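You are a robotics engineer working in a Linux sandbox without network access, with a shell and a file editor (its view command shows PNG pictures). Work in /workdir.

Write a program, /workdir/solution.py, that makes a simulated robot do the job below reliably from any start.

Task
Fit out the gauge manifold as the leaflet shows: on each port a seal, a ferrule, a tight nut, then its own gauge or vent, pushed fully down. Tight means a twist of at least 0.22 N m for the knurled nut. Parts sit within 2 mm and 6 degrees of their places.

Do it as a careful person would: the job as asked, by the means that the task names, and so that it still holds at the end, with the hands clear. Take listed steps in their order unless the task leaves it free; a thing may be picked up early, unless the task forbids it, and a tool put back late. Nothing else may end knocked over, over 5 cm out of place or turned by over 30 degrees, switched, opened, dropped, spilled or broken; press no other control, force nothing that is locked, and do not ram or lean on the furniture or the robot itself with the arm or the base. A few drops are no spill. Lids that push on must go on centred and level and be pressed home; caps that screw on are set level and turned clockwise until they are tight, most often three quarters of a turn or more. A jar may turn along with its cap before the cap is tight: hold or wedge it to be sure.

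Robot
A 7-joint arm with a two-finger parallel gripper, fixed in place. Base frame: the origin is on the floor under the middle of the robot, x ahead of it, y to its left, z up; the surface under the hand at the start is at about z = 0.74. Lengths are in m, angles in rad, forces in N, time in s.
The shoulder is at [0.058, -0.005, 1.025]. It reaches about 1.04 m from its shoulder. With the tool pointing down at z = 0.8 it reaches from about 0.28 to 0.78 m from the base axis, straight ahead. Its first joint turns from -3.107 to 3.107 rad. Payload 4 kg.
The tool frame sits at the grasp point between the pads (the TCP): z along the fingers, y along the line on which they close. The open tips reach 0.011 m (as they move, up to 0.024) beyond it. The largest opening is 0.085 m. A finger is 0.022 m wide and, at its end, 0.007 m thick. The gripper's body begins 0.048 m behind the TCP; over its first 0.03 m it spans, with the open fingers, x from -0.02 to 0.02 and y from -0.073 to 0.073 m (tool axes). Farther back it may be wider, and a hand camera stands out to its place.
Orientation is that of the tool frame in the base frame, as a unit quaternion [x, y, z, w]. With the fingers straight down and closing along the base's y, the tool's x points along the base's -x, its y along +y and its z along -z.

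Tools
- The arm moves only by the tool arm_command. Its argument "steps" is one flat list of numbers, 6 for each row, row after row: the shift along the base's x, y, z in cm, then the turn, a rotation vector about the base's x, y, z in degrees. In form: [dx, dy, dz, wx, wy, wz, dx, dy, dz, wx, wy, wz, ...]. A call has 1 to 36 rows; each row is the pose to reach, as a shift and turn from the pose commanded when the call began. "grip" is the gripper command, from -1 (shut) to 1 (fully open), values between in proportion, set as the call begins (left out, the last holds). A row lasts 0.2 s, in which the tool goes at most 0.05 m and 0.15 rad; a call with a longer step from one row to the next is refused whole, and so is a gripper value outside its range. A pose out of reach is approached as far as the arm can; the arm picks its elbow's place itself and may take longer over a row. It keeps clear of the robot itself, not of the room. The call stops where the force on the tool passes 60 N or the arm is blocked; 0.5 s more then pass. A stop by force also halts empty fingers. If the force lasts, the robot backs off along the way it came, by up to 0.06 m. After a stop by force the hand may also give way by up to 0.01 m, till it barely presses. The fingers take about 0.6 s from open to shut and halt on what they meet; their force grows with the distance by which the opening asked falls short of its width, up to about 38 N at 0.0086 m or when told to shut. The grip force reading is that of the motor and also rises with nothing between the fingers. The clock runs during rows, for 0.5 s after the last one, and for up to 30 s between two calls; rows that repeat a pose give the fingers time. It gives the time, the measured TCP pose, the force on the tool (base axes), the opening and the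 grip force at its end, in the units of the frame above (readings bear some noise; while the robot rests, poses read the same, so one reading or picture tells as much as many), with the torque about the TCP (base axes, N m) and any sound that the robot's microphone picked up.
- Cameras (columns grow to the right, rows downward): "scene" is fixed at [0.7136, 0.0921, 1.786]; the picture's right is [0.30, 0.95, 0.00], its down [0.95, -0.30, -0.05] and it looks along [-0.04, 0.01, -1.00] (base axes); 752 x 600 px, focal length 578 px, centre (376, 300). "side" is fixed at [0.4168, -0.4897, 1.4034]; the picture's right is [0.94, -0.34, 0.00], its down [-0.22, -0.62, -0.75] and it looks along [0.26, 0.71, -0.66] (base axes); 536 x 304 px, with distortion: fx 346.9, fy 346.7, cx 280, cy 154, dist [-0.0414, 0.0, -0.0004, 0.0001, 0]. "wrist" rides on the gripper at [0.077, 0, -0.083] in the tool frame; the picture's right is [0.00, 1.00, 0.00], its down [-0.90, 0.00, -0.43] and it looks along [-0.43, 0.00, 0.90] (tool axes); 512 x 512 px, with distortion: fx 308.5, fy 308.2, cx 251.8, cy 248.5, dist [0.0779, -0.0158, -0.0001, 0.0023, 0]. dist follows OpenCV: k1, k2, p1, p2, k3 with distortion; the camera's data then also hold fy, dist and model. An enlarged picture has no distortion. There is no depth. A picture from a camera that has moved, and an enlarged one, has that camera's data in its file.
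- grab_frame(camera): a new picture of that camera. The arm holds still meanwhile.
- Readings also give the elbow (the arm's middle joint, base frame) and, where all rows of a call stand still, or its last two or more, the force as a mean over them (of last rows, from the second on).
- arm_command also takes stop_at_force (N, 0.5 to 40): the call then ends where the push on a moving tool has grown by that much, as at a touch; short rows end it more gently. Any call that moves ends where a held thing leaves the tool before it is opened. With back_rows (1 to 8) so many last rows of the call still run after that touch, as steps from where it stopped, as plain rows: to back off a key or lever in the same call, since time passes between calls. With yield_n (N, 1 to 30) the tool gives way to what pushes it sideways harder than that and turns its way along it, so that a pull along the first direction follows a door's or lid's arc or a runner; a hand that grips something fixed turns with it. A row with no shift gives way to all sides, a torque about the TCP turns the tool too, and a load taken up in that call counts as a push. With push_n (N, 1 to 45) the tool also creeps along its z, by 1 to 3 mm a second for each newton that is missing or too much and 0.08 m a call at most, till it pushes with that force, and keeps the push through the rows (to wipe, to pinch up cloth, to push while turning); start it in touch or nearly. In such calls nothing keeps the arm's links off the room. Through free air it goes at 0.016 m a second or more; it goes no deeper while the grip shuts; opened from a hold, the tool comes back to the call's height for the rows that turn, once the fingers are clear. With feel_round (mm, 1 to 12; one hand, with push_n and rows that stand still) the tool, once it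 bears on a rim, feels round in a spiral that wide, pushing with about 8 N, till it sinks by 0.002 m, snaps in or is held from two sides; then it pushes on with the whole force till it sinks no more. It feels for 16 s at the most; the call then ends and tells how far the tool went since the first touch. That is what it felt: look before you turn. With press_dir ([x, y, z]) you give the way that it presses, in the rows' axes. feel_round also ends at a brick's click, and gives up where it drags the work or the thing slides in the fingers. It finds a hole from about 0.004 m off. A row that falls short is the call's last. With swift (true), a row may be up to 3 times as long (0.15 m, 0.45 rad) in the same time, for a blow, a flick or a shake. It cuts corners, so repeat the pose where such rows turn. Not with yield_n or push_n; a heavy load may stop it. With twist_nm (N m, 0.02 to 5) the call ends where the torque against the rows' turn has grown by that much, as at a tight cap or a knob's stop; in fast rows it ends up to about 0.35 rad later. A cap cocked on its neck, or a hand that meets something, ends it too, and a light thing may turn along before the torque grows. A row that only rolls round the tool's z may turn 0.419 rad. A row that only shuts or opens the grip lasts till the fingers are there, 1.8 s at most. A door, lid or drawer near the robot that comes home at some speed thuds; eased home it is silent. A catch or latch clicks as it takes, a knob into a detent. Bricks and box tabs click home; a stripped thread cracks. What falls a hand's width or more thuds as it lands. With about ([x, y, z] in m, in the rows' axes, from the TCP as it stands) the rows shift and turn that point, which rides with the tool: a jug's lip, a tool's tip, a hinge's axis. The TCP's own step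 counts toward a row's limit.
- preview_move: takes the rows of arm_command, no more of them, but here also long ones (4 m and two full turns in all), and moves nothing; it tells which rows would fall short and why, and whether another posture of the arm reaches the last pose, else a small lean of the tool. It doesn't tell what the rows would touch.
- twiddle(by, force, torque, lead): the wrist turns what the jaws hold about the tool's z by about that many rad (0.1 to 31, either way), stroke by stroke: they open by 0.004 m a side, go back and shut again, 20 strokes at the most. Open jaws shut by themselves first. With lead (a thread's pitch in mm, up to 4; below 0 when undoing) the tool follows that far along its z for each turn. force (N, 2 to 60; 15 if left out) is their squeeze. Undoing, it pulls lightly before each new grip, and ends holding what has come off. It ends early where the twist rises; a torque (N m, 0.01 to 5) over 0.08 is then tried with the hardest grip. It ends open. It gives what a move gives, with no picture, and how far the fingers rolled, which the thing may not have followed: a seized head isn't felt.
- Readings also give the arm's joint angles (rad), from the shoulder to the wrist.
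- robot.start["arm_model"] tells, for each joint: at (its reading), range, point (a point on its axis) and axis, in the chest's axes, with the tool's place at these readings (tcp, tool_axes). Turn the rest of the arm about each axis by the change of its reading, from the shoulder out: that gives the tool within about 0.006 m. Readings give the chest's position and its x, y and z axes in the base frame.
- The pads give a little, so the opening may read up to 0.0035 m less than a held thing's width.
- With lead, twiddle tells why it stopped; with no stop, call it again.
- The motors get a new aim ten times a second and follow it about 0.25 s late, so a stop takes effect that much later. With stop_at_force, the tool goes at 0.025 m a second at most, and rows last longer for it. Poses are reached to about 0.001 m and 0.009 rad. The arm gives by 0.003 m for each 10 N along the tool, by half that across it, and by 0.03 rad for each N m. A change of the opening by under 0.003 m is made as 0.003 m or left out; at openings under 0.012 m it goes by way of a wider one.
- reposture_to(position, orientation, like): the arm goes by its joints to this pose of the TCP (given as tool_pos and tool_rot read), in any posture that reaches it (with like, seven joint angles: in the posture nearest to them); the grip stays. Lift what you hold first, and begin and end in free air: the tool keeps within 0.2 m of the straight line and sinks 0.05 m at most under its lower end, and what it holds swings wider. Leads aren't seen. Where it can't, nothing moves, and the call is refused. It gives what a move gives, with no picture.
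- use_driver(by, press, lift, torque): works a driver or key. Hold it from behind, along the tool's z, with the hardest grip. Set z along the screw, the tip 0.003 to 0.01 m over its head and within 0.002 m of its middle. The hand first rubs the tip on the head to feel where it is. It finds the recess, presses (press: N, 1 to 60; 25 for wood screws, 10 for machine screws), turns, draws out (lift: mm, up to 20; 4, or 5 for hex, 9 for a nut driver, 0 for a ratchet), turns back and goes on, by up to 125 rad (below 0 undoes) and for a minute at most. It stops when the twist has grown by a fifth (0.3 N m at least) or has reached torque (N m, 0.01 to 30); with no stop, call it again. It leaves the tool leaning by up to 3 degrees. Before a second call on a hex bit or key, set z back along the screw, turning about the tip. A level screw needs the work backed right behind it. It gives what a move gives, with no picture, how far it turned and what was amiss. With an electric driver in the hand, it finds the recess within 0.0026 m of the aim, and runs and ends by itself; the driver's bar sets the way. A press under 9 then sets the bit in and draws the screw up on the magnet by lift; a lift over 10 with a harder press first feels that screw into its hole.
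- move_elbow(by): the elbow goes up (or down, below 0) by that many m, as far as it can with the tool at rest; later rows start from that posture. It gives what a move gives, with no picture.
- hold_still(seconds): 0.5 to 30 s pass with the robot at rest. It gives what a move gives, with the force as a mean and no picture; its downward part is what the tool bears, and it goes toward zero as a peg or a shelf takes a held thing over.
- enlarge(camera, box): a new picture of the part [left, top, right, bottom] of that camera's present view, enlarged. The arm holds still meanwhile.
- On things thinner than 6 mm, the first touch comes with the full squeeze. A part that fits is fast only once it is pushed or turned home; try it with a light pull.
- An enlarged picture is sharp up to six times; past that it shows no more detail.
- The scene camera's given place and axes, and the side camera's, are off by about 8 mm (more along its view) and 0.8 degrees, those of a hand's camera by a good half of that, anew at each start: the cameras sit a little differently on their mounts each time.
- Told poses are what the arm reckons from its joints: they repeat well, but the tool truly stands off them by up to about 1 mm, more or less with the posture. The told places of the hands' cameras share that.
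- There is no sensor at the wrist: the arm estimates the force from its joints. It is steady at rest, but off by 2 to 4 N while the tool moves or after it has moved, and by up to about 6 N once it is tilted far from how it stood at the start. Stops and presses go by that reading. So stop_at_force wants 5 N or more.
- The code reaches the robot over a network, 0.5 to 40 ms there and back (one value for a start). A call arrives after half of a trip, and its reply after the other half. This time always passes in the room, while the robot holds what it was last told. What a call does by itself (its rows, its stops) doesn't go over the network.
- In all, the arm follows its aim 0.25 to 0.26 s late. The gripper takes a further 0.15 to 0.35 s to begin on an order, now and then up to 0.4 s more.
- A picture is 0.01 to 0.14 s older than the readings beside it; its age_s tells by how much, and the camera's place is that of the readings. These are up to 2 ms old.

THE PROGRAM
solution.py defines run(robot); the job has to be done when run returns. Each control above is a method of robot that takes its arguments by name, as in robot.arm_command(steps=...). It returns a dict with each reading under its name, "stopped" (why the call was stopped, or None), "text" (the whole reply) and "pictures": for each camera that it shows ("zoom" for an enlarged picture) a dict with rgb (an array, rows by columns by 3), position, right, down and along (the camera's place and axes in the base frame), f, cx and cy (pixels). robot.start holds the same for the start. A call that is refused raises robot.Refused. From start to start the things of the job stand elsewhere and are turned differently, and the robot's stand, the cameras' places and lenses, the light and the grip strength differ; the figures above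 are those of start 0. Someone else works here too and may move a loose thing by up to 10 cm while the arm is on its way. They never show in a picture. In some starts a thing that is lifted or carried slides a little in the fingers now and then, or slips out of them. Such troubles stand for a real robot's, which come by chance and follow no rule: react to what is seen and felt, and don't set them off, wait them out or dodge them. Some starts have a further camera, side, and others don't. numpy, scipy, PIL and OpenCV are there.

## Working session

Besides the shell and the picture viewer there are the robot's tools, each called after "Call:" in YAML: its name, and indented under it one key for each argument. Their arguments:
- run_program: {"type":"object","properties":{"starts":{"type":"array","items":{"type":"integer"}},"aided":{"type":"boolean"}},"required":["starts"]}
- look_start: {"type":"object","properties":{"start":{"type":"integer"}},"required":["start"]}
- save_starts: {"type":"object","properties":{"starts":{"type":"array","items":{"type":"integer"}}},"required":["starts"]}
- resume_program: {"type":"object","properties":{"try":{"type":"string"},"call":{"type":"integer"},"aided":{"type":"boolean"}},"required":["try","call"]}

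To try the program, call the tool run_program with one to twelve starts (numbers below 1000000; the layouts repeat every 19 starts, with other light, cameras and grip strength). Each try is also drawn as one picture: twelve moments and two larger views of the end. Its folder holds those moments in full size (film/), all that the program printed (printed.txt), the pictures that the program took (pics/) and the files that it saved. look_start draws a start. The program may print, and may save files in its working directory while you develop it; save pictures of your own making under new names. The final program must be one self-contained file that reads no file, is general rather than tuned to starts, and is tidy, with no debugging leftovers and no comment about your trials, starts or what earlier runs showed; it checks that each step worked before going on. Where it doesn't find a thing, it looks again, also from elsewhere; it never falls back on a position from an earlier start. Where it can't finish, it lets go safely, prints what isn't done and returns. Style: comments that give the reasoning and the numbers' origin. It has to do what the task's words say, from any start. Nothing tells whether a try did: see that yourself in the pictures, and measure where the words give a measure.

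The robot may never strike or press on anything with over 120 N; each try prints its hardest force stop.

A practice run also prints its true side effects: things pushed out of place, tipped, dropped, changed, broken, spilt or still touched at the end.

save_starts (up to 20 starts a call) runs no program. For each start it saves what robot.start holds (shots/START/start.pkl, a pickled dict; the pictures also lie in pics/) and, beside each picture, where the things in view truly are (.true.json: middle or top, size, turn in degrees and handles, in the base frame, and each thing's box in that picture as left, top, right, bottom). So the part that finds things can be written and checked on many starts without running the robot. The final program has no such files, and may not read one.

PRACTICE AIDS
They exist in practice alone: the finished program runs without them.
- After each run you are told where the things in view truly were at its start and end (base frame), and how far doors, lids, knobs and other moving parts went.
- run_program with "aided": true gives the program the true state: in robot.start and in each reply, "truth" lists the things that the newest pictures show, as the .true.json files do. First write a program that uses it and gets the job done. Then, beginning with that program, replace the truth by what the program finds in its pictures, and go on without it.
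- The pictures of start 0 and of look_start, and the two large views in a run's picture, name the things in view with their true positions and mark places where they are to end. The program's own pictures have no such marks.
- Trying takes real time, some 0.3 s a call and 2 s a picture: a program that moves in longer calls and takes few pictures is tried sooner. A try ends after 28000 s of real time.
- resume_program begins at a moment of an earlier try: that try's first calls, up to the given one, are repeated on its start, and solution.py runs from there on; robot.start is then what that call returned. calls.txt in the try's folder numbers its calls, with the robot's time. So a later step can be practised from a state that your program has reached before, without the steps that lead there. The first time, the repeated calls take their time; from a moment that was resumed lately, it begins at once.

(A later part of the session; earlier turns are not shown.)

```bash
cd /workdir; sed -n 1,380p dev/src/f_job.py
```

```text
# --------------------------------------------------------------------------------------- job

TABLE = 0.74                   # as the task gives it; the calibration refines it
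TOUCH = 7                      # N; the force reading is off by up to 4 N in motion
# The height of each part's foot over its port's foot when it is home; the nut's is before it is turned.
SEAT = {SEAL: 13 * MM, FERRULE: 17 * MM, NUT: 17 * MM, **dict.fromkeys(GAUGES, 0.0)}
SEAL_DROP = 8 * MM             # the seal is let go with the tips just over the rim, and falls in
NUT_HOME = 12 * MM
TIGHTEN = "tightening"
STEPS = [(SEAL, FERRULE, NUT, TIGHTEN, gauge) for gauge in GAUGES]
PITCH = 1.4 * MM
# Views for the calibration: the first of two ports, distance, yaw and tilt in degrees.
CALIBRATION_VIEWS = ((2, 0.33, 0, 25), (2, 0.2, 0, 25), (2, 0.2, 90, 20), (1, 0.2, -90, 20), (1, 0.21, -30, 0), (0, 0.2, 45, 40))
# Where a search looks, in the manifold's frame, and its yaw in degrees: each bit of mat shows twice.
SEARCH_VIEWS = ((0, -0.06, 0), (-0.25, 0.03, 0), (0.3, 0.03, 0), (0, 0.15, 0), (0.2, 0.28, 0), (-0.2, 0.28, 0),
                (-0.15, -0.1, 60), (0.15, -0.1, -60), (0.42, -0.1, 0), (0.38, 0.25, 0), (0, 0.3, 0),
                (-0.36, 0.2, 0), (-0.38, -0.1, 0))


class Fitter:
    """Does the job, step by step. `held` is the part in the fingers, `hold` the tool's pose in its frame."""

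    def __init__(self, robot):
        self.robot = robot
        self.arm = Arm(robot)
        self.bench = None
        self.held = self.hold = None
        self.done = set()     # (step, port), once it is checked
        self.missing = 0      # how many parts the last search left unaccounted for
        self.false_alarms = []   # where a close look found no ring
        self.retreat = None   # while the hand is down at something: the two poses that lead back up

    # ---- getting about

    def spheres(self):
        return loaded(self.arm.width, self.held, self.hold)

    def go_home(self, azimuth):
        """Puts the elbow up, over the table's near edge, with the camera looking straight down."""
        self.arm.reposture(Pose(np.append(SHOULDER[:2] + 0.45 * turn(UP * azimuth)[:2, 0], 1.1), attitude(azimuth, 25 * DEG)))

    def travel(self, goal, **options):
        """Goes to the goal over the top of everything, as low as leaves 15 mm of room."""
        arm, spheres = self.arm, self.spheres()
        for height in CRUISE + np.array([0, 0.03, 0.06, 0.1, 0.15, 0.2]):
            a, b = (raised(pose, spheres, self.bench.table + height - 2 * MM) for pose in (arm.pose, goal))
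            across = [between(a, b, share) for share in np.linspace(0, 1, 30)]
            if (self.bench.clearance(np.array([pose(spheres[0]) for pose in across]), spheres[1]).min() > 15 * MM
                    and min(lowest(pose, spheres) for pose in across) > self.bench.table + CRUISE - 8 * MM):
                break
        else:
            raise Trouble("no free way")
        rows = rows_between(a, b, between)
        if np.linalg.norm(a.p - arm.pose.p) > MM:
            rows = rows_between(arm.pose, a, straight) + rows
        if np.linalg.norm(b.p - goal.p) > MM:
            rows += rows_between(b, goal, straight)
        self.expect_free(arm.follow(rows, **options))
        log('travel', height, 'err', (arm.pose.p - goal.p) * 1000, 'q', arm.joints.round(2), posture(goal).round(2)) #DEV

    @staticmethod
    def expect_free(stopped):
        if stopped:
            raise Trouble(stopped)

    def descend(self, goal, slow=8 * MM, pace=MM, force=TOUCH):
        """Goes straight to the goal, the last stretch at `pace` a row; tells whether it touched."""
        arm = self.arm
        length = max(np.linalg.norm(goal.p - arm.pose.p), MM)
        left = np.append(np.arange(length - 3 * MM, slow, -3 * MM), np.arange(min(slow, length - pace), 0, -pace))
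        stopped = arm.follow([straight(goal, arm.pose, rest / length) for rest in left] + [goal], stop_at_force=force)
        log('descend', (arm.pose.p - goal.p) * 1000, np.array(arm.reply['ft_force']), stopped or '') #DEV
        return stopped

    def bear_on(self, top, yaw):
        """Presses with the shut fingers where a top should be; gives how much higher they bear."""
        goal = Pose(top + UP * tip_length(0), attitude(yaw))
        above = goal.shifted(UP * 0.04)
        self.travel(above, grip=-1)
        self.retreat = [above, raised(above, self.spheres(), self.bench.table + CRUISE)]
        self.descend(goal.shifted(-UP * 6 * MM), slow=0.024, pace=1.5 * MM, force=15)
        return self.arm.pose.p[2] - goal.p[2]

    # ---- finding things

    def view_from(self, target, distance, yaw, tilt):
        """Aims the camera at the target, with less tilt where the wrist would be too straight."""
        poses = [raised(camera_pose(target, distance, bearing(target) + yaw * DEG, (tilt - less) * DEG),
                        self.spheres(), self.bench.table + CRUISE) for less in range(0, 31, 5)]
        self.travel(next((pose for pose in poses if strain(pose) < 0.7), poses[0]))

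    def look_about(self, point):
        """Aims a little short of the point, since the fingers hide the near part of the picture."""
        short = point - 0.04 * unit((point - SHOULDER) * [1, 1, 0])
        self.view_from(np.append(short[:2], self.bench.table), 0.34, 0, 22)
        self.bench.update(self.arm.look())

    def find_bench(self):
        """The scene camera tells where to look first; the hand camera has the last word."""
        hint = find_manifold(View(self.robot.start["pictures"]["scene"]), TABLE)
        for azimuth in ([bearing(hint.p)] if hint else []) + list(np.array([0, -40, 40, -80, 80, -20, 20]) * DEG):
            self.go_home(azimuth)
            manifold = find_manifold(self.arm.look(), TABLE)
            if manifold:
                self.bench = Bench(manifold)
                return
        raise Trouble("the manifold is not to be seen")

    def calibrate(self):
        """Finds the camera's true place on the hand, and the manifold's, from the ports seen from
        several sides. Only bearings count: a ring's size is a poor measure of its distance."""
        shots = []
        for first, distance, yaw, tilt in CALIBRATION_VIEWS:
            rims = np.array(self.bench.ports) + UP * PORT.height
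            self.view_from(rims[first:first + 2].mean(0), distance, yaw, tilt)
            shots += [(port, self.arm.look(rims[port], 0.034)) for port in (first, first + 1)]

        def sighting(port, view, x, step, count, depths):
            view.camera = view.told * Pose(x[:3], turn(x[3:6]))
            foot = Pose.level(x[6:9], x[9])(PORT_FEET[port])
            u, v, ray = sight_lines(view, foot + UP * PORT.height)
            ways = [slide(u, step, count), slide(v, step, count), slide(ray, 6 * MM, depths)]
            pose, _ = fit_shape(view, PORT, Pose.level(foot), ways if depths else ways[:2])
            return port, view.told, view.camera.local(pose(UP * PORT.height)), np.array([u, v])

        def misses(x, table):   # in units of what is to be expected: 0.2 mm, and the task's 5 mm and 0.5 degrees
            rims = Pose.level(x[6:9], x[9])(PORT_FEET + UP * PORT.height)
            off = [across @ ((told * Pose(x[:3], turn(x[3:6])))(seen) - rims[port]) for port, told, seen, across in sightings]
            return np.concatenate([np.ravel(off) / (0.2 * MM), x[:3] / (5 * MM), x[3:6] / 0.008, [(x[8] - table) / (0.02 * MM)]])

        # The camera's height on the hand and the table's height pass for each other. The task gives
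        # the latter roughly; a touch then gives it as the arm reckons it, which may be 1 mm off.
        x = np.concatenate([self.arm.mount, self.bench.manifold.p, [self.bench.manifold.yaw]])
        for rough, search in ((True, (0.6 * MM, 28, 2)), (False, (0.3 * MM, 4, 0))):
            table = TABLE if rough else self.feel_table(Pose.level(x[6:9], x[9]))
            sightings = [sighting(port, view, x, *search) for port, view in shots]
            x = least_squares(misses, x, x_scale=MM, loss="soft_l1", args=[table]).x
        log('cal', (x * 1000).round(2), 'miss', (misses(x, table)[:-7] * 0.2).round(1)) #DEV
        self.arm.mount, self.bench = x[:6], Bench(Pose.level(x[6:9], x[9]))
        return np.median(np.abs(misses(x, table)[:-7])) < 2

    def feel_table(self, manifold):
        """The table's height, by a touch on the bar between the middle ports, closing along it."""
        top = manifold(UP * BAR_TOP)
        height = self.bear_on(top, bearing(top) + wrap(2 * (manifold.yaw + np.pi / 2 - bearing(top))) / 2)
        self.withdraw()
        self.arm.grip(FULL_OPENING)   # shut fingers hide the middle of the picture
        log('touch', height * 1000) #DEV
        return manifold.p[2] + height if abs(height) < 3 * MM else TABLE

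    def survey(self):
        """Looks over the whole mat, for the furniture and the loose parts."""
        bench, views = self.bench, []
        for y in (0, 0.1, -0.1):   # much is white and square, but only the seals' board has ridges
            self.view_from(bench.manifold([-0.25, y, 0]), 0.46, 0, 36)
            views.append(self.arm.look())
            board, _ = find_square(views[-1:], BOARD_LOOK, bench.manifold * Pose.level([-0.28, 0, 0]))
            board, score = fit_ridges(self.arm.look(board.p, 0.08), board)
            if score > CLEAR:
                bench.board = board
                break
        for x, distance, tilt in ((0, 0.5, 32), (0.3, 0.46, 36)):
            self.view_from(bench.manifold([x, 0, 0]), distance, 0, tilt)
            views.append(self.arm.look())
        rack, score = find_square(views[-2:], RACK_LOOK, bench.manifold * Pose.level([0.3, 0, 0]))
        bench.rack = rack if score > 0.4 else None
        log('rack', score, rack.p) #DEV
        leaflet, score = find_leaflet(views, bench.manifold * Pose.level([0, -0.22, 0], np.pi))
        bench.leaflet = leaflet if score > 0.4 else None
        log('leaflet', score, leaflet.p, leaflet.yaw / DEG) #DEV
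        for view in views:
            bench.update(view)
        spots = bench.manifold(lattice(np.arange(-0.3, 0.4, 0.02), np.arange(0.08, 0.25, 0.02), [0]))
        bench.spots = np.array([spot for spot in spots if 0.42 < gap(spot, SHOULDER) < 0.68
                                and any(view.share(MAT, spot + circle(0.06)).mean() > 0.8 for view in views)])

    def search(self):
        """Looks from one side after another till all parts are accounted for: one that is not seen
        is also an obstacle that is not seen."""
        bench = self.bench
        for x, y, yaw in SEARCH_VIEWS:
            if bench.missing():
                self.view_from(bench.manifold([x, y, 0]), 0.36, yaw, 22)
                view = self.arm.look()
                bench.update(view)
                for point in bench.glimpses(view)[:1]:
                    log('glimpse', point) #DEV
                    self.look_about(point)
        for shape in RINGS:
            if shape in bench.missing():
                bench.things += self.find_stray(shape)
        self.missing = len(bench.missing())
        log('search', [s.name for s in bench.missing()], [(t.shape.name, t.middle) for t in bench.things if t.askew]) #DEV

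    def find_stray(self, shape):
        """A ring that lies askew is known only by its colour and size. Gives the first such patch
        that shows from two sides, or else any, in a list."""
        bench, earlier = self.bench, []
        for x, y, yaw in SEARCH_VIEWS:
            self.view_from(bench.manifold([x, y, 0]), 0.36, yaw, 22)
            strays = [stray for tile in self.arm.tiles() for stray in bench.strays(tile, shape)
                      if sum(gap(stray.middle, point) < 0.02 for point in self.false_alarms) < 2]
            for stray in strays:
                if any(gap(stray.middle, other.middle) < 0.015 for other in earlier):
                    return [stray]
            earlier += strays
        return earlier[:1]

    # ---- taking a part

    def seat(self, shape, port):
        return Pose.level(self.bench.ports[port] + UP * (SEAT[shape] + SEAL_DROP * (shape is SEAL)))

    def hover_over(self, shape, seat, ignore, near):
        """Goes over the part that is best taken (or the one `near` a point), and looks whether
        all is still as it was. Gives the plan for it."""
        arm, bench = self.arm, self.bench
        for looks in range(6):
            things = [thing for thing in bench.loose(shape) if not thing.askew]
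            if not things:
                break
            if near is not None:
                things = [min(things, key=lambda thing: gap(thing.middle, near))]
            plan = best_plan(bench, things, seat, ignore, arm.pose)
            if plan is None:
                raise NoRoom(f"there is no room to take the {shape.name}")
            log('plan', shape.name, plan.thing.middle, 'tilt', plan.tilt / DEG, 'higher', plan.higher * 1000, 'room', plan.pick.room * 1000, plan.put.room * 1000, 'cost', plan.cost) #DEV
            if looks and gap(plan.pick.hover.p, arm.pose.p) < 0.03:
                return plan
            self.travel(plan.pick.hover, grip=arm.grip_value(open_width(shape) + 0.02))
            bench.update(arm.look())
        raise Trouble(f"the {shape.name} does not stay where it is seen")

    def measure(self, thing):
        """Measures a loose part closely."""
        shape = thing.shape
        view = self.arm.look(thing.middle, shape.radius + shape.height / 2 + 0.008)
        ways = sideways(0.5 * MM, 10) if thing.upright else on_table(0.8 * MM, 5, 2 * DEG, 3)
        pose, score = fit_shape(view, shape, thing.pose, ways)
        log('measure', shape.name, pose.p, (pose.p - thing.pose.p) * 1000, score, fit_gauge(view, shape, pose, MM, 1)[1] if shape in GAUGES else '') #DEV
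        dbg(view, shape, pose, 1.0, thing.pose) #DEV
        if score < CLEAR or (shape is NUT and upended(view, pose)):
            self.doubt(thing)
            raise Trouble(f"the {shape.name} does not lie as it seemed to")
        thing.pose = pose

    def doubt(self, thing):
        """A gauge is struck off, to be found anew. A ring counts as askew, unless its place turns out bare."""
        thing.askew = True
        if thing.shape in GAUGES:
            self.bench.things.remove(thing)

    def take(self, shape, seat, ignore=(), near=None):
        """Picks a part up in such a way that it can be set down at `seat`."""
        arm = self.arm
        plan = self.hover_over(shape, seat, ignore, near)
        thing, pick = plan.thing, plan.pick
        hold = thing.pose.inverse() * pick.goal
        # A ring behind the manifold is measured from straight above, before the hand goes down.
        hidden = shape in RINGS and not self.bench.in_sight(thing, pick.above(CAMERA))
        if hidden:
            log('hidden') #DEV
            self.view_from(thing.middle, 0.19, 0, 20)
            self.measure(thing)
            self.travel(pick.hover)
        self.expect_free(arm.follow(rows_between(arm.pose, pick.hover, between) + rows_between(pick.hover, pick.above, straight, 0.025),
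                                    grip=arm.grip_value(open_width(shape))))
        self.retreat = [pick.above, pick.hover]
        if not hidden:
            self.measure(thing)
        goal = thing.pose * hold
        above = self.retreat[0] = pick.above.shifted(goal.p - pick.goal.p)
        if self.descend(goal, slow=4 * MM) and np.linalg.norm(arm.pose.p - goal.p) > 2 * MM:
            self.doubt(thing)
            raise Trouble(f"the fingers met something on the way to the {shape.name}")
        arm.grip(shut_width(shape) - 9 * MM)   # 9 mm short gives the full force
        log('grip', arm.width, arm.reply['gripper_force'], np.array(arm.reply['ft_force'])) #DEV
        self.held, self.hold = shape, thing.pose.inverse() * arm.pose
        if not self.holding():
            self.doubt(thing)
            raise Trouble(f"the fingers missed the {shape.name}")
        self.bench.things.remove(thing)
        if gap(above.p, goal.p) > MM:
            arm.move(above, 2.5 * MM)
            log('drawn in', (arm.pose.p - above.p) * 1000, arm.reply['stopped']) #DEV
        self.withdraw()

    def holding(self):
        """The pads give by up to 3.5 mm."""
        return self.held is not None and -4.5 * MM < self.arm.width - shut_width(self.held) < 2.5 * MM

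    def withdraw(self):
        """Goes back the way it came down."""
        (above, hover), self.retreat = self.retreat, None
        self.expect_free(self.arm.follow(rows_between(self.arm.pose, above, straight, 0.015)
                                         + rows_between(above, hover, straight, 0.03)))

    def check_hold(self):
        """Measures how the part sits in the fingers: it may have slid, or turned about their line."""
        arm, shape = self.arm, self.held
        if not self.holding():
            raise Trouble(f"the {shape.name} has slipped out")
        part = arm.pose * self.hold.inverse()
        view = arm.look(part(UP * shape.height / 2), shape.radius + shape.height / 2 + 0.01)
        across = arm.pose.R[:, 1]
        ahead = unit(np.cross(across, part.axis))
        part = Pose(part.p - across * (across @ (part.p - arm.pose.p)), np.array([ahead, across, np.cross(ahead, across)]).T)
        _, up, ray = sight_lines(view, part(UP * shape.height))
        if shape is SEAL:   # it can't have slid far down without falling out
            stretch, ways = np.array([1, 0.47, 1]), [slide(ahead, 0.4 * MM, 12), slide(across, 0.4 * MM, 3)]
        else:
            stretch, ways = 1.0, [slide(up, 0.4 * MM, 18), slide(across, 0.4 * MM, 3), slide(ray, 2 * MM, 3)]
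        pose, score = fit_shape(view, shape, part, ways, stretch)
        # Seen along its axis, a part looks much the same when it is pitched; that takes clear proof.
        pitched, better = fit_shape(view, shape, part, ways + [swing(across, 2.5 * DEG, 5)], stretch)
        log('hold', shape.name, 'w', arm.width, (part.local(pose.p) * 1000).round(2), score, '|', (part.local(pitched.p) * 1000).round(2), 'pitch', np.degrees(np.arcsin(pitched.axis @ ahead)), better, 'tilt', np.arcsin(arm.pose.R[2, 0]) / DEG, true_hold(shape, part)) #DEV
        if better > 1.15 * score:
            pose = pitched
        dbg(view, shape, pose, stretch, part) #DEV
        self.hold = pose.inverse() * arm.pose

    # ---- setting a part down

    def look_over(self, hover):
        """Stands back from a port, so that the camera looks down on it past the fingers."""
        back = hover.shifted(0.04 * unit(np.cross(hover.R[:, 1], UP)))
        self.travel(raised(back, self.spheres(), self.bench.table + CRUISE))

    def port_offset(self, port):
        """Where the port seems to be from here, less where it is: the arm's error in this posture."""
        arm, fitted = self.arm, self.bench.fitted[port]
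        shape = NUT if NUT in fitted else PORT
        known = Pose.level(self.bench.ports[port] + UP * NUT_HOME * (shape is NUT))
        view = arm.look(known(UP * shape.height), 0.03)
        view.cover(part_corners(self.held, arm.pose * self.hold.inverse()))
        if FERRULE in fitted and shape is PORT:
            view.cover(part_corners(FERRULE, self.seat(FERRULE, port)))
        pose, score = fit_shape(view, shape, known, sideways(0.4 * MM, 5))
        log('port', port, shape.name, (pose.p - known.p) * 1000, score) #DEV
        dbg(view, shape, pose, 1.0, known) #DEV
        return pose.p - known.p if score > CLEAR else np.zeros(3)

    def approach(self, seat, ignore):
        approach = best_approach(self.bench, Thing(self.held, seat), self.hold, ignore, self.arm.pose)
        if approach is None:
            raise NoRoom(f"there is no room to set the {self.held.name} down")
        return approach

    def come_down(self, approach):
        arm = self.arm
        self.expect_free(arm.follow(rows_between(arm.pose, approach.hover, between)
                                    + rows_between(approach.hover, approach.above, straight, 0.02)))
        self.retreat = [approach.above, approach.hover]

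    def let_go(self):
        """The squeeze is eased off first, so that a seal slides down between the pads, level."""
        self.arm.grip(self.arm.width + MM)
        self.arm.grip(open_width(self.held))
        self.held = None
        self.withdraw()

    def press_in(self, goal):
        """Lowers the held part to its place. A ring that lands on the rim stays 3 mm high, and then
        feels for the hole. A gauge need only be 10 mm into its nut: let go, it lines itself up."""
        arm, gauge = self.arm, self.held in GAUGES
        # Going on past its place by 3 mm, the arm's give presses it with 10 N.
        self.descend(goal.shifted(-UP * 3 * MM), slow=0.04 if gauge else 0.012, pace=1.5 * MM if gauge else MM)
        log('short', (arm.pose.p[2] - goal.p[2]) * 1000) #DEV
        allowed = (20 if gauge else 2.2) * MM
        if self.holding() and arm.pose.p[2] - goal.p[2] > allowed:
            stopped = arm.feel_round(3 * MM, 10)
            log('feel', (arm.pose.p - goal.p) * 1000, stopped) #DEV
        if not self.holding() or arm.pose.p[2] - goal.p[2] > allowed or gap(arm.pose.p, goal.p) > 5 * MM:
            raise Trouble(f"the {self.held.name} does not go in")

    def put(self, port):
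        """Sets the held part on the port."""
        shape = self.held
```

```bash
cd /workdir; sed -n 380,741p dev/src/f_job.py
```

```text
        shape = self.held
        seat = self.seat(shape, port)
        self.look_over(self.approach(seat, [port]).hover)
        self.check_hold()
        seat = seat.shifted(self.port_offset(port))
        seat = seat.shifted(globals().get('OFFSET', np.zeros(3)) @ self.arm.pose.R.T) #DEV
        approach = self.approach(seat, [port])
        self.come_down(approach)
        if shape is SEAL:
            self.descend(approach.goal)
        else:
            self.press_in(approach.goal)
        self.bench.fitted[port].append(shape)
        self.let_go()

    def set_aside(self, seat):
        """Sets the held part down on the mat."""
        self.travel(self.approach(seat, []).hover)
        self.check_hold()
        approach = self.approach(seat, [])
        self.come_down(approach)
        self.descend(approach.goal.shifted(-UP * MM))
        self.bench.things.append(Thing(self.held, seat))
        self.let_go()

    def free_hand(self):
        """Sets down what the hand holds, wherever there is room."""
        for lying in (False, True)[:1 + (self.held in GAUGES)]:
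            for seat in self.bench.free_seats(self.held, lying):
                if best_approach(self.bench, Thing(self.held, seat), self.hold, [], self.arm.pose):
                    return self.set_aside(seat)
        raise Trouble(f"there is no room to set the {self.held.name} down")

    def move_aside(self, thing, useful=lambda moved: True):
        """Moves a part to free mat, standing if it can be; tells whether there was a useful place."""
        for lying in (False, True)[:1 + (not thing.upright)]:
            for seat in self.bench.free_seats(thing.shape, lying):
                if (gap(seat.p, thing.pose.p) > 0.03 and best_plan(self.bench, [thing], seat, [], self.arm.pose)
                        and useful(Thing(thing.shape, seat))):
                    log('set aside', thing.shape.name, thing.middle, seat.p, lying) #DEV
                    self.take(thing.shape, seat, near=thing.middle)
                    self.set_aside(seat)
                    return True

    def make_room(self, works, around):
        """Moves aside the one loose thing near these points without which `works(ignore)` holds."""
        def distance(thing):
            return min(gap(thing.middle, point) for point in around)

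        near = sorted((thing for thing in self.bench.things if MM < distance(thing) < 0.2), key=distance)
        return any(works([thing]) and self.move_aside(thing) for thing in near)

    # ---- rings that have fallen

    def examine(self, thing):
        """Looks straight down on a ring that is askew; gives it as it lies, and whether it is upended."""
        arm, bench, shape = self.arm, self.bench, thing.shape
        bench.things.remove(thing)
        self.view_from(thing.middle, 0.19, 0, 20)
        strays = [stray for stray in bench.strays(arm.look(thing.middle, 0.06), shape) if gap(stray.middle, thing.middle) < 0.04]
        thing = min(strays, key=lambda stray: gap(stray.middle, thing.middle), default=thing)
        if shape is NUT and not thing.steep:   # on the board or on a port it has no patch of its own, but edges
            view = arm.look(thing.middle, 0.04)
            if upended(view, thing.pose):
                return thing, True
            strays = strays or fit_shape(view, NUT, thing.pose, sideways(0.6 * MM, 10))[1] > CLEAR
        if not strays:
            self.false_alarms.append(thing.middle)
            raise Trouble(f"there is no {shape.name} where one seemed to be")
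        return thing, False

    def plan_righting(self, thing, flip, ignore=()):
        """A low and steep grasp, if need be 7 mm off the ring's middle, away from what it leans on.
        Gives the plan and the place where the ring is to go, or nothing."""
        offsets = circle(7 * MM, n=12)
        away = offsets[self.bench.clearance((thing.pose(UP * 0.01) + offsets)[:, None], ignore=ignore).argmax()]
        seats = self.bench.free_seats(thing.shape, lying=flip)[:8 if flip else 2]
        options = []
        for rise, offset, seat in itertools.product(np.arange(0, 16, 2) * MM, (0 * away, away), seats):
            cost = 0.5 * rise / MM + offset.any()
            if all(cost + 0.3 < total for total, *_ in options):
                shifted = replace(thing, pose=thing.pose.shifted(UP * rise + offset))
                plan = best_plan(self.bench, [shifted], seat, ignore, self.arm.pose)
                options += [(cost + plan.pick.cost, plan, seat)] if plan else []
                log('righting', thing.shape.name, thing.pose.p, 'steep', thing.steep, 'flip', flip, 'rise', rise * 1000, offset, 'tilt', plan.tilt / DEG, plan.higher, 'seat', seat.p, options[-1][0]) if plan else 0 #DEV
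        return min(options, key=lambda option: option[0], default=())[1:]

    def right(self, thing):
        """Takes a ring as it lies and sets it on free mat. One that is held by its faces then stands
        on its side, and is pushed over; an upended nut is stood on its side for that."""
        arm, shape = self.arm, thing.shape
        thing, flip = self.examine(thing)
        choice = self.plan_righting(thing, flip)
        if not choice:
            self.bench.things.append(thing)
            if not self.make_room(lambda ignore: self.plan_righting(thing, flip, [thing, *ignore]), [thing.middle]):
                raise NoRoom(f"there is no room to take the fallen {shape.name}")
            return
        plan, seat = choice
        self.travel(plan.pick.hover, grip=arm.grip_value(open_width(shape)))
        self.come_down(plan.pick)
        # The tips feel for what it lies on; but open, they would pass a port's rim and shut on the port.
        on_port = gap(thing.middle, np.array(self.bench.ports)).min() < PORT.radius
        self.descend(plan.pick.goal.shifted(-UP * (0 if on_port else 3.5 * MM)), slow=8 * MM)
        by_faces = MM < arm.grip(0) < shape.height + 2 * MM
        log('pinch', arm.width, arm.reply['gripper_force'], np.array(arm.reply['ft_force'])) #DEV
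        if not by_faces and not -1.7 * MM < arm.width - shut_width(shape) < 5 * MM:
            arm.grip(open_width(shape))
            raise Trouble(f"the fingers have no proper hold of the fallen {shape.name}")
        self.held, self.hold = shape, plan.thing.pose.inverse() * plan.pick.goal
        self.withdraw()
        approach = self.approach(seat, [])
        self.travel(approach.hover)
        self.come_down(approach)
        self.descend(approach.goal, slow=0.02)
        middle, faces = seat(UP * shape.height / 2), arm.pose.R[:, 1]
        self.let_go()
        if flip or by_faces:
            self.topple(shape, middle, faces if by_faces else seat.axis)
        self.look_about(middle)

    def topple(self, shape, middle, way):
        """Pushes a ring that stands on its side over that way, at three quarters of its height."""
        behind = np.append(middle[:2] - 0.03 * way[:2], self.bench.table + 1.5 * shape.radius + tip_length(0))
        start = Pose(behind, attitude(bearing(middle)))
        self.travel(start.shifted(UP * 0.03), grip=-1)
        if not self.descend(start):
            self.arm.move(start.shifted(way * 0.04), 0.006)

    # ---- checking a port

    def inspect(self, shape, port):
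        """Looks down on the port; tells whether the part is home there. A ring that lies askew
        counts as loose again."""
        bench = self.bench
        home = Pose.level(bench.ports[port] + UP * SEAT[shape])
        self.view_from(home(UP * shape.height), 0.19, 0, 20)
        view = self.arm.look(home(UP * shape.height), 0.04)
        pose = find_on_port(view, shape, home)
        dbg(view, shape, pose or home, 1.0, home) #DEV
        log('inspect', shape.name, pose and (pose.p - home.p) * 1000) #DEV
        if pose and shape in GAUGES:
            return self.push_down(np.append(pose.p[:2], home.p[2] + shape.height))
        wrong_way_up = pose and shape is NUT and upended(view, pose)
        if pose and np.linalg.norm(pose.p - home.p) < 1.5 * MM and not wrong_way_up:
            return True
        bench.fitted[port].remove(shape)
        if pose:
            on_rim = Pose.level(np.append(pose.p[:2], bench.ports[port][2] + PORT.height + MM))
            bench.things.append(Thing(shape, on_rim, askew=shape is SEAL or wrong_way_up))
        return False

    def push_down(self, top):
        """Pushes on a gauge; tells whether the fingers bear where its top should be."""
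        height = self.bear_on(top, bearing(top))
        log('push', height * 1000) #DEV
        if height > 2 * MM:
            self.arm.feel_round(2 * MM, 30)
            height = self.arm.pose.p[2] - tip_length(0) - top[2]
            log('push felt', height * 1000, self.arm.reply['stopped']) #DEV
        self.withdraw()
        return abs(height) < 2 * MM

    # ---- the nuts

    def screw(self, stroke, angle):
        """Rolls the fingers round the nut by at least so many degrees, stroke by stroke."""
        arm = self.arm
        every = 4 if stroke[0].axis[2] < -0.999 else 1   # a row that only rolls may turn 24 degrees
        forth = [pose.shifted(-UP * PITCH * i * STROKE_STEP / 360) for i, pose in enumerate(stroke)]
        for _ in range(0, angle, (len(stroke) - 1) * STROKE_STEP):
            arm.grip(0)
            self.expect_free(arm.follow(forth[::every] + forth[-1:]))
            log('stroke', (len(stroke) - 1) * STROKE_STEP, 'M', arm.reply["moment"][2], 'w', arm.width, arm.reply['gripper_force'], np.array(arm.reply['ft_force'])) #DEV
            arm.grip(open_width(NUT))
            self.expect_free(arm.follow(stroke[::-every] + stroke[:1]))

    def nut_height(self, home):
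        """How far the nut stands over its place; the camera sees it at a slant between the fingers."""
        view = self.arm.look(home(UP * NUT.height), 0.034)
        pose, score = fit_shape(view, NUT, home, [slide(UP, 0.5 * MM, 16), slide(self.arm.pose.R[:, 1], 0.4 * MM, 3)])
        log('nut height', (pose.p - home.p) * 1000, score, [(t['centre'][2], t['yaw']) for t in REC.last.get('truth') or [] if 'nut' in t['name'] and gap(np.array(t['centre']), home.p) < 0.01]) #DEV
        dbg(view, NUT, pose, 1.0, home) #DEV
        if score < CLEAR:
            raise Trouble("the nut is not on its port")
        return pose.p[2] - home.p[2]

    def tighten(self, port):
        """The nut runs down by 4.5 mm in four turns. The twist that the arm reads is too noisy to
        stop by, but under the hardest grip the pads slip only at 0.3 to 0.6 N m. So the nut is
        tight when it is down and 400 degrees more, worth 1.5 mm, have hardly sunk it."""
        arm, bench = self.arm, self.bench
        home = Pose.level(bench.ports[port] + UP * NUT_HOME)
        stroke = nut_stroke(bench, home.p, [port])
        if stroke is None:
            self.make_room(lambda ignore: nut_stroke(bench, home.p, [port, *ignore]), [home.p])
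            return False
        above = stroke[0].shifted(UP * straight_rise(NUT))
        hover = raised(above, self.spheres(), bench.table + CRUISE + 0.01)
        self.travel(hover, grip=arm.grip_value(open_width(NUT)))
        self.come_down(Approach(0, hover, above, stroke[0]))
        self.expect_free(self.descend(stroke[0], slow=0, force=12))
        heights = [self.nut_height(home)]
        for angle in (1600, 400, 400, 400, 400):
            self.screw(stroke, angle)
            heights.append(self.nut_height(home))
            stalled = heights[-2] - heights[-1] < 0.6 * MM
            if stalled:
                break
        self.withdraw()
        log('tight', stalled and (heights[-1] < 3 * MM or heights[0] - heights[-1] > 3 * MM)) #DEV
        # The arm's own error can put all heights out by 2 mm.
        return stalled and (heights[-1] < 3 * MM or heights[0] - heights[-1] > 3 * MM)

    # ---- the whole

    def recover(self, set_down):
        """After trouble: gets clear, and looks what has become of things round about."""
        arm = self.arm
        if self.held and not self.holding():
            arm.grip(max(arm.width + 6 * MM, open_width(self.held)))
            self.held = None
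        if self.retreat:
            with suppress(Trouble):
                self.withdraw()
        if np.abs(arm.joints - posture(arm.pose)).max() > 1.3:   # the arm has wound itself up
            log('unwind', arm.joints.round(2), posture(arm.pose).round(2)) #DEV
            arm.move(raised(arm.pose, self.spheres(), self.bench.table + 0.25))
            self.go_home(bearing(self.bench.manifold.p))
        if self.held and set_down:
            self.free_hand()
        if not self.held:
            self.look_about(arm.pose.p)

    def fetch(self, shape, port):
        """Takes the part for a port, or else does one thing that leads up to that."""
        bench, seat = self.bench, self.seat(shape, port)
        if len(bench.missing()) > self.missing or not bench.loose(shape):
            self.search()
        for thing in bench.things:
            if thing.askew:
                return self.right(thing)
        if not bench.loose(shape):
            raise Lost(f"no loose {shape.name} is to be seen")
        with suppress(NoRoom):   # one that lies on the port's rim has to be the one
            return self.take(shape, seat, [port], seat.p if any(gap(t.middle, seat.p) < 0.02 for t in bench.loose(shape)) else None)
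        things = bench.loose(shape)

        def plan(candidates, ignore):
            return best_plan(bench, candidates, seat, [port, *ignore], self.arm.pose)

        if (self.make_room(lambda ignore: plan(things, ignore), [seat.p, *(thing.middle for thing in things)])
                or any(self.move_aside(thing, lambda moved: plan([moved], [thing])) for thing in things)):
            return
        if shape in RINGS:
            return self.doubt(things[0])
        if things[0].upright or not self.move_aside(things[0]):
            raise NoRoom(f"there is no room to take the {shape.name}")

    def fit_part(self, shape, port):
        """One try at fitting a part; tells whether it is home."""
        bench = self.bench
        if self.held not in (None, shape):
            self.free_hand()
        if self.held is None:
            # A part that has slipped out and is nowhere to be seen may have fallen onto the port.
            if shape not in bench.fitted[port] and shape in bench.missing():
                bench.fitted[port].append(shape)
            if shape in bench.fitted[port] and self.inspect(shape, port):
                return True
            if shape not in bench.fitted[port]:
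                self.fetch(shape, port)
        if self.held:
            self.put(port)
            return self.inspect(shape, port)

    def do(self, step, port):
        """Tries a step till it has worked, if those before it on this port have."""
        earlier = STEPS[port][:STEPS[port].index(step)]
        if (step, port) in self.done or any((other, port) not in self.done for other in earlier):
            return
        log('=====', getattr(step, 'name', step), port); checkpoint(self) #DEV
        dead_ends = 0
        for tries in range(4 if step is TIGHTEN else 12):
            try:
                if self.tighten(port) if step is TIGHTEN else self.fit_part(step, port):
                    return self.done.add((step, port))
            except (Trouble, self.robot.Refused) as trouble:
                log('TROUBLE', trouble) #DEV
                # A part that twice fails to go in is set down, to be taken afresh.
                with suppress(Trouble, self.robot.Refused):
                    self.recover(set_down=tries % 2 or isinstance(trouble, NoRoom))
                dead_ends += isinstance(trouble, (Lost, NoRoom))
                if dead_ends == 3:
                    return

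    def clear_ports(self):
        """A gauge that stands hard by a port would hinder the nut, and be boxed in by the other gauges."""
        for thing in [thing for shape in GAUGES for thing in self.bench.loose(shape) if thing.upright]:
            if gap(thing.middle, np.array(self.bench.ports)).min() < thing.shape.radius + 35 * MM:
                try:
                    self.move_aside(thing)
                except (Trouble, self.robot.Refused):
                    self.recover(set_down=True)

    def next_gauge(self, ports):
        """First goes a gauge that the others would box in once they are fitted. Else the easiest
        does, which clears the way for the others."""
        def cost(bench, port):
            things = bench.loose(GAUGES[port])
            plan = things and best_plan(bench, things, self.seat(GAUGES[port], port), [port], self.arm.pose)
            return plan.cost if plan else np.inf

        def boxed_in(port):
            full = copy(self.bench)
            full.fitted, full.things = [[NUT, gauge] for gauge in GAUGES], full.loose(GAUGES[port])
            return cost(full, port) == np.inf

        return min(ports, key=lambda port: cost(self.bench, port) - 100 * boxed_in(port))

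    def fit_out(self):
        ports = list(range(len(GAUGES)))
        for shape, port in itertools.product((SEAL, FERRULE), ports):
            self.do(shape, port)
        self.clear_ports()
        for port, step in itertools.product(ports, (NUT, TIGHTEN)):
            self.do(step, port)
        while ports:
            port = self.next_gauge(ports)
            ports.remove(port)
            self.do(GAUGES[port], port)

    def work(self):
        if self.bench is None: #DEV1
            self.find_bench()
            if not any(self.calibrate() for _ in range(3)):
                raise Trouble("the ports are not seen clearly")
            self.survey()
            self.search()
        for _ in range(2):   # a step that has failed may work once others have cleared the way
            self.fit_out()

    def leave(self):
        """Empties the hand and takes it well clear."""
        if self.held:
            self.recover(set_down=True)
        if self.bench:
            self.travel(raised(self.arm.pose, self.spheres(), self.bench.table + 0.25))


def run(robot):
    fitter = Fitter(robot)
    if 'STATE' in globals(): restore(fitter) #DEV
    for stage in (fitter.work, fitter.leave):
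        try:
            stage()
        except (Trouble, robot.Refused) as trouble:
            print("Stopped:", trouble)
    for port, steps in enumerate(STEPS):
        left = [getattr(step, "name", step) for step in steps if (step, port) not in fitter.done]
        if left:
            print(f"Not done on port {port + 1} from the end cap:", ", ".join(left))
```

```bash
cd /workdir; cat dev/src/x13.py dev/src/x15.py; cat dev/t23.py; cat dev/src/rec.py; cat dev/src/e_plan.py
```

```text
def _work(self):
    if self.bench is None:
        self.find_bench(); self.calibrate(); self.survey(); self.search()
    for port in range(4): self.do(SEAL, port)
Fitter.work = _work

def _work(self):
    port = min(p for p in range(4) if (SEAL, p) not in self.done)
    top = self.bench.ports[port] + UP * PORT.height
    def T(): return [(t['centre'], t['tilt'], t['yaw']) for t in REC.last['truth'] if t['name'] == 'rubber seal' and gap(np.array(t['centre']), top) < 0.05]
    for k in range(2):
        h = self.bear_on(top, bearing(top) + k * 1.57); print('press', h * 1000, T())
        if h > -2 * MM:
            self.arm.feel_round(2 * MM, 15); print('felt', (self.arm.pose.p - top - UP * tip_length(0)) * 1000, T(), self.arm.reply['stopped'])
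        self.withdraw(); self.view_from(top, 0.19, 0, 20); self.arm.look(top, 0.04); print('after', T())
Fitter.work = _work
import sys,re; sys.path.insert(0,'dev')
from lib import *
from drops import light
for run in [r[5:] for a in sys.argv[1:] for r in sorted(glob.glob(f'runs/{a}*')) if os.path.exists(r+'/rec.pkl')]:
    L=[l for l in open(f'runs/{run}/log.txt') if 'travel' not in l]; R=None; out=[]
    for i,l in enumerate(L):
        if '] hold seal' in l and '] port' in L[i+1] and 'descend' in L[i+2]:
            R=R or light(run); n=int(re.match(r'\[(\d+)',L[i+2])[1]); p=np.array(R[n][2]['tool_pos'])
            s=''
            for j in (n,n+1,n+2,n+3):
                T=[t for t in R[j][2].get('truth') or [] if t['name']=='rubber seal' and np.linalg.norm(np.array(t['centre'])[:2]-p[:2])<0.02]
                s+=' %s'%('-' if not T else '%.0f/%d'%(T[0]['centre'][2]*1000-800,min(T[0]['tilt'],180-T[0]['tilt'])))
            ok=any('inspect seal [0. 0. 0.]' in x for x in L[i+3:i+6])
            out.append('%s z%.1f f%.0f w%.1f>%.1f%s'%('' if ok else '**',p[2]*1000-800,R[n][2]['ft_force'][2],R[n][2]['width']*1000,R[n+1][2].get('width',0)*1000,s))
    if out: print(run[:3],run[9:],' |'.join(out))

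# ---- development only: record every call
_LOG=None
def log(*a):
    global _LOG
    if _LOG is None: _LOG=open('log.txt','w')
    print('[%d]'%REC.n,*[('%.4g'%x if isinstance(x,(float,np.floating)) else x) for x in a],file=_LOG,flush=True)
import pickle as _pk, time as _tm, traceback as _tb
class _Rec:
    def __init__(s, robot):
        s._r = robot; s.start = robot.start; s.Refused = robot.Refused; s.n = 0; s.t0=_tm.time()
        s.f = open('rec.pkl', 'wb'); s._put('start', {}, robot.start)
    def _put(s, name, kw, o):
        o = dict(o)
        if o.get('pictures'):
            pics = {}
            for k, p in o['pictures'].items():
                fn = None
                if name in ('start', 'enlarge', 'grab_frame'):
                    fn = 'p%04d_%s.jpg' % (s.n, k)
                    cv2.imwrite(fn, np.ascontiguousarray(p['rgb'][:, :, ::-1]), [cv2.IMWRITE_JPEG_QUALITY, 96, cv2.IMWRITE_JPEG_SAMPLING_FACTOR, cv2.IMWRITE_JPEG_SAMPLING_FACTOR_444])
                pics[k] = dict(p, rgb=fn)
            o['pictures'] = pics
        _pk.dump((name, kw, o), s.f); s.f.flush()
    def __getattr__(s, name):
        fn = getattr(s._r, name)
        def call(**kw):
            s.n += 1
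            try: o = fn(**kw)
            except s.Refused as e:
                s._put(name, kw, {'refused': str(e)}); raise
            s._put(name, kw, o); s.last = o; return o
        return call
_run = run
def run(robot):
    global REC
    REC = _Rec(robot)
    np.set_printoptions(precision=4, suppress=True, linewidth=200)
    if 'STATE' in globals():
        REC.start = robot.hold_still(seconds=0.5)
    _run(REC)
    print('calls', REC.n, 'wall %.0f' % (_tm.time() - REC.t0))
def true_hold(shape, part):
    m = part(UP * shape.height / 2)
    T = [t for t in REC.last.get('truth') or [] if shape.name in t['name'] and np.linalg.norm(np.array(t['centre']) - m) < 0.03]
    return T and 'TRUE %s tilt %s' % (((part.local(T[0]['centre']) - UP * shape.height / 2) * 1000).round(1), T[0]['tilt'])
def dbg(view, shape, pose, stretch=1.0, nominal=None):
    with open('fits.pkl', 'ab') as f: _pk.dump((REC.n, shape.name, _pl(pose), _pl(nominal), _pl(view.camera), cv2.imencode('.png', view.unseen)[1], view.gain), f)
    im = view.rgb[:, :, ::-1].copy(); im[view.unseen > 0] //= 2
    for u in view.pixels(pose(shape.edges(pose.local(view.camera.p) / stretch)[0] * stretch)): cv2.circle(im, (int(round(u[0])), int(round(u[1]))), 1, (0, 0, 255), -1)
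    cv2.putText(im, str(REC.n), (5, 30), 0, 1, (255, 255, 255), 2)
    cv2.imwrite('d%04d.jpg' % REC.n, im)
def _pl(p): return None if p is None else (p.p.tolist(), p.R.tolist())
def checkpoint(f):
    b = f.bench
    open('state_%04d.txt' % REC.n, 'w').write(repr(dict(mount=f.arm.mount.tolist(), gain=f.arm.gain.tolist(), poses=[_pl(p) for p in (b.manifold, b.rack, b.board, b.leaflet)],
        things=[(t.shape.name, _pl(t.pose), float(t.score)) for t in b.things], fitted=[[s.name for s in x] for x in b.fitted], done=[(getattr(s, 'name', s), p) for s, p in f.done], spots=b.spots.round(4).tolist())))
def restore(f):
    P = lambda p: p and Pose(np.array(p[0]), np.array(p[1])); N = {s.name: s for s in RINGS + GAUGES}
    f.arm.mount = np.array(STATE['mount']); f.arm.gain = np.array(STATE['gain']); m, *rest = map(P, STATE['poses'])
    b = f.bench = Bench(m); b.rack, b.board, b.leaflet = rest
    b.things = [Thing(N[n], P(p), s) for n, p, s in STATE['things']]; b.fitted = [[N[n] for n in x] for x in STATE['fitted']]
    f.done = {(N.get(s, TIGHTEN), p) for s, p in STATE['done']}; b.spots = np.array(STATE.get('spots', b.spots))
    return f


# ---------------------------------------------------------------------------------- planning

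CRUISE = 0.125                 # over the table; the tallest loose gauge stands 0.110
TILTS = np.array([0, 10, 20, -10, 30, -20, 40, -30, 50, 58, -40, 65, 72, -50, -58, 90, -90]) * DEG
SPINS = np.arange(36) * 10 * DEG
STROKE_STEP = 5                # degrees
LIFTING_REACH = 0.87           # the shoulder can't lift the heaviest gauge from 0.92 m, and barely from 0.9


def shut_width(shape):
    """The opening with the part in the fingers. The rubber seal holds only as a slim oval."""
    return 12.8 * MM if shape is SEAL else 2 * shape.radius


def open_width(shape):
    return 2 * shape.radius + (8 if shape in RINGS else 16) * MM


def straight_rise(shape):
    """How far the hand goes straight up or down at a part: a gauge's stem is 35 mm in its port."""
    return (22 if shape in RINGS else 45) * MM


def hold_for(shape, tilt, higher=0.0):
    """The tool's pose in the part's frame, closing along its y."""
    R, tip = attitude(0, tilt), tip_length(shut_width(shape))
    if shape in GAUGES:   # 9 mm of pad beyond the axis leave the tips clear of the table under a lying one
        return Pose(UP * shape.grip_at - R[:, 2] * (tip - 9 * MM), R)
    # The pads' lowest corner stays over the port's rim, which the ferrule enters by 3 mm. The seal
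    # flips out unless they reach down to its foot; much deeper, they would also grip its ridge.
    # Tilted, the corner moves in on the part's axis, so that the pads still bear from 1.5 mm over it.
    low = {SEAL: -2.2 if 0 < abs(tilt) < 35 * DEG else -0.8, FERRULE: 4, NUT: 3}[shape] * MM + higher
    slope, side = max(np.tan(abs(tilt)), 0.01), -1 if tilt < 0 else 1
    behind = np.clip(1.5 * (1 / slope - slope), -5, 11 * np.cos(tilt)) * MM
    return Pose(np.array([-side * behind, 0, low]) - R @ [-side * 11 * MM, 0, tip], R)


def loaded(width, shape=None, hold=None):
    """The hand's spheres together with points on what it holds, which may brush what it lay against."""
    points, radii = hand_spheres(width)
    load = np.empty((0, 3)) if shape is None else part_corners(shape, hold.inverse())
    return np.vstack([points, load]), np.append(radii, np.full(len(load), -2 * MM))


def lowest(pose, spheres):
    return (pose(spheres[0])[:, 2] - spheres[1]).min()


def raised(pose, spheres, floor, way=UP):
    """The pose, lifted that way till all is over `floor` and drawn in as far as the reach asks."""
    pose = pose.shifted(way * max(0, floor - lowest(pose, spheres)) / way[2])
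    wrist = wrist_of(pose)
    excess = gap(wrist, 0) - np.sqrt(max((STRETCH - 4 * MM) ** 2 - wrist[2] ** 2, 0.1))
    return pose.shifted(-max(excess, 0) * unit(wrist * [1, 1, 0]))


@dataclass
class Approach:
    """The way down to a grasp: from `hover` to `above`, and then straight to `goal`."""
    cost: float
    hover: Pose
    above: Pose
    goal: Pose


def best_approach(bench, thing, hold, ignore, start):
    """Spins the hand round a part; gives the approach with the most room, or None."""
    shape, at = thing.shape, thing.pose
    empty, full = hand_spheres(open_width(shape)), loaded(shut_width(shape), shape, hold)
    on_ridge = shape is SEAL and not thing.askew and bench.on_board(at.p) and at.p[2] > bench.table + RIDGE_TOP / 2
    options, paths = [], []
    for spin in SPINS + (bench.board.yaw - at.yaw if on_ridge else 0):
        goal = at * Pose.level(np.zeros(3), spin) * hold
        if goal.axis[2] > -0.25 or abs(goal.R[2, 1]) > 0.1 or lowest(goal, empty) < bench.table - 0.3 * MM or strain(goal) == np.inf:
            continue
        # A seal is best taken across its ridge; any other way, the tips bear on the ridge.
        on_top = on_ridge and abs(goal.R[:, 1] @ bench.board.R[:, 0]) > 0.1
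        if on_top and lowest(goal, empty) < at.p[2] - 0.3 * MM:
            continue
        # What is too heavy to lift out there slides in along the table till it comes off.
        excess = max(0, gap(goal.p, SHOULDER) - LIFTING_REACH) if shape is COLD_CATHODE else 0
        drawn = goal.shifted(-excess * unit(goal.axis * [1, 1, 0])) if excess else goal
        above = drawn.shifted(UP * straight_rise(shape))
        # Rising partly backwards keeps the part in the camera's view.
        hover = raised(above, full, max(bench.table + CRUISE, at.p[2] + 0.06), unit(UP - goal.axis))
        cost = max(strain(pose) for pose in (goal, above, hover))
        if cost < np.inf:
            slant, detour = np.arccos(min(1, -goal.axis[2])), Rotation.from_matrix(hover.R @ start.R.T).magnitude()
            cost += 0.6 * slant + 0.4 * slant**2 + 0.05 * detour + 0.7 * on_top + 3 * thing.steep * abs(np.sin(spin))
            options.append(Approach(cost, hover, above, goal))
            path = [straight(above, hover, share) for share in np.linspace(0, 1, 5)]
            paths.append([np.vstack([a(empty[0]), b(full[0])]) for a, b in zip([goal] + path, [above] + path)])
            if shape is COLD_CATHODE:
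                slid = [straight(goal, drawn, k / 6) if excess else above for k in range(1, 6)]
                paths[-1] += [np.vstack([pose(empty[0]), pose(full[0])]) for pose in slid]
            if thing.askew:   # the fingers must not shut on what it lies on
                paths[-1].append(np.vstack([goal(hand_spheres(shut_width(shape))[0]), above(full[0])]))
    if not options:
        return None
    ignore = [*ignore, bench.board] if on_ridge else ignore
    rooms = bench.clearance(np.array(paths), np.append(empty[1], full[1]), ignore).min(1)
    for option, room in zip(options, rooms):
        option.cost += 3 * max(0, 1 - room / (12 * MM)) ** 2
        option.room = room #DEV
    return min((o for o, room in zip(options, rooms) if room > 0.5 * MM), key=lambda o: o.cost, default=None)


@dataclass
class Plan:
    cost: float
    thing: Thing
    pick: Approach


def best_plan(bench, things, seat, ignore, start):
    """Which of these things to take, and how, so that it can be set down at `seat`."""
    best, shape = None, things[0].shape
    # Beside a bracket, a ring can still be taken by its upper part.
    for higher, tilt in lattice({FERRULE: (0, 2.8 * MM), NUT: (0, 4.5 * MM, 10 * MM)}.get(shape, [0]), TILTS):
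        cost = 0.6 * max(0, -tilt) + 2.5 * higher / shape.height   # tilted back, the camera sees less
        hold = hold_for(shape, tilt, higher)
        for thing in things:
            if best and best.cost < cost + 0.6 * abs(tilt) * (thing.upright + (seat.axis[2] > 0.7)):   # it can't win
                continue
            pick = best_approach(bench, thing, hold, [thing, *ignore], start)
            if pick is None or (best and best.cost < cost + pick.cost):
                continue
            put = best_approach(bench, Thing(shape, seat), hold, [thing, *ignore], pick.goal)
            total = put and cost + pick.cost + put.cost + 0.3 * gap(pick.hover.p, start.p)
            if put and (best is None or total < best.cost):
                best = Plan(total, thing, pick)
                best.put, best.tilt, best.higher = put, tilt, higher #DEV
    return best


def nut_stroke(bench, foot, ignore):
    """The tool's poses along the longest clockwise stroke for which there is room."""
    points, radii = hand_spheres(open_width(NUT))
    best = []
    for tilt in np.array([0, 8, 16, 25]) * DEG:
        poses = [Pose.level(foot, bearing(foot) + spin) * hold_for(NUT, tilt) for spin in np.arange(120, -121, -STROKE_STEP) * DEG]
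        rooms = bench.clearance(np.array([pose(points) for pose in poses]), radii, ignore)
        stroke = []
        for pose, room in zip(poses, rooms):
            stroke = stroke + [pose] if room > 5 * MM and strain(pose.shifted(UP * straight_rise(NUT))) < np.inf else []
            best = max(best, stroke, key=len)
        if len(best) > 18:
            return best
    return best if len(best) > 9 else None
```

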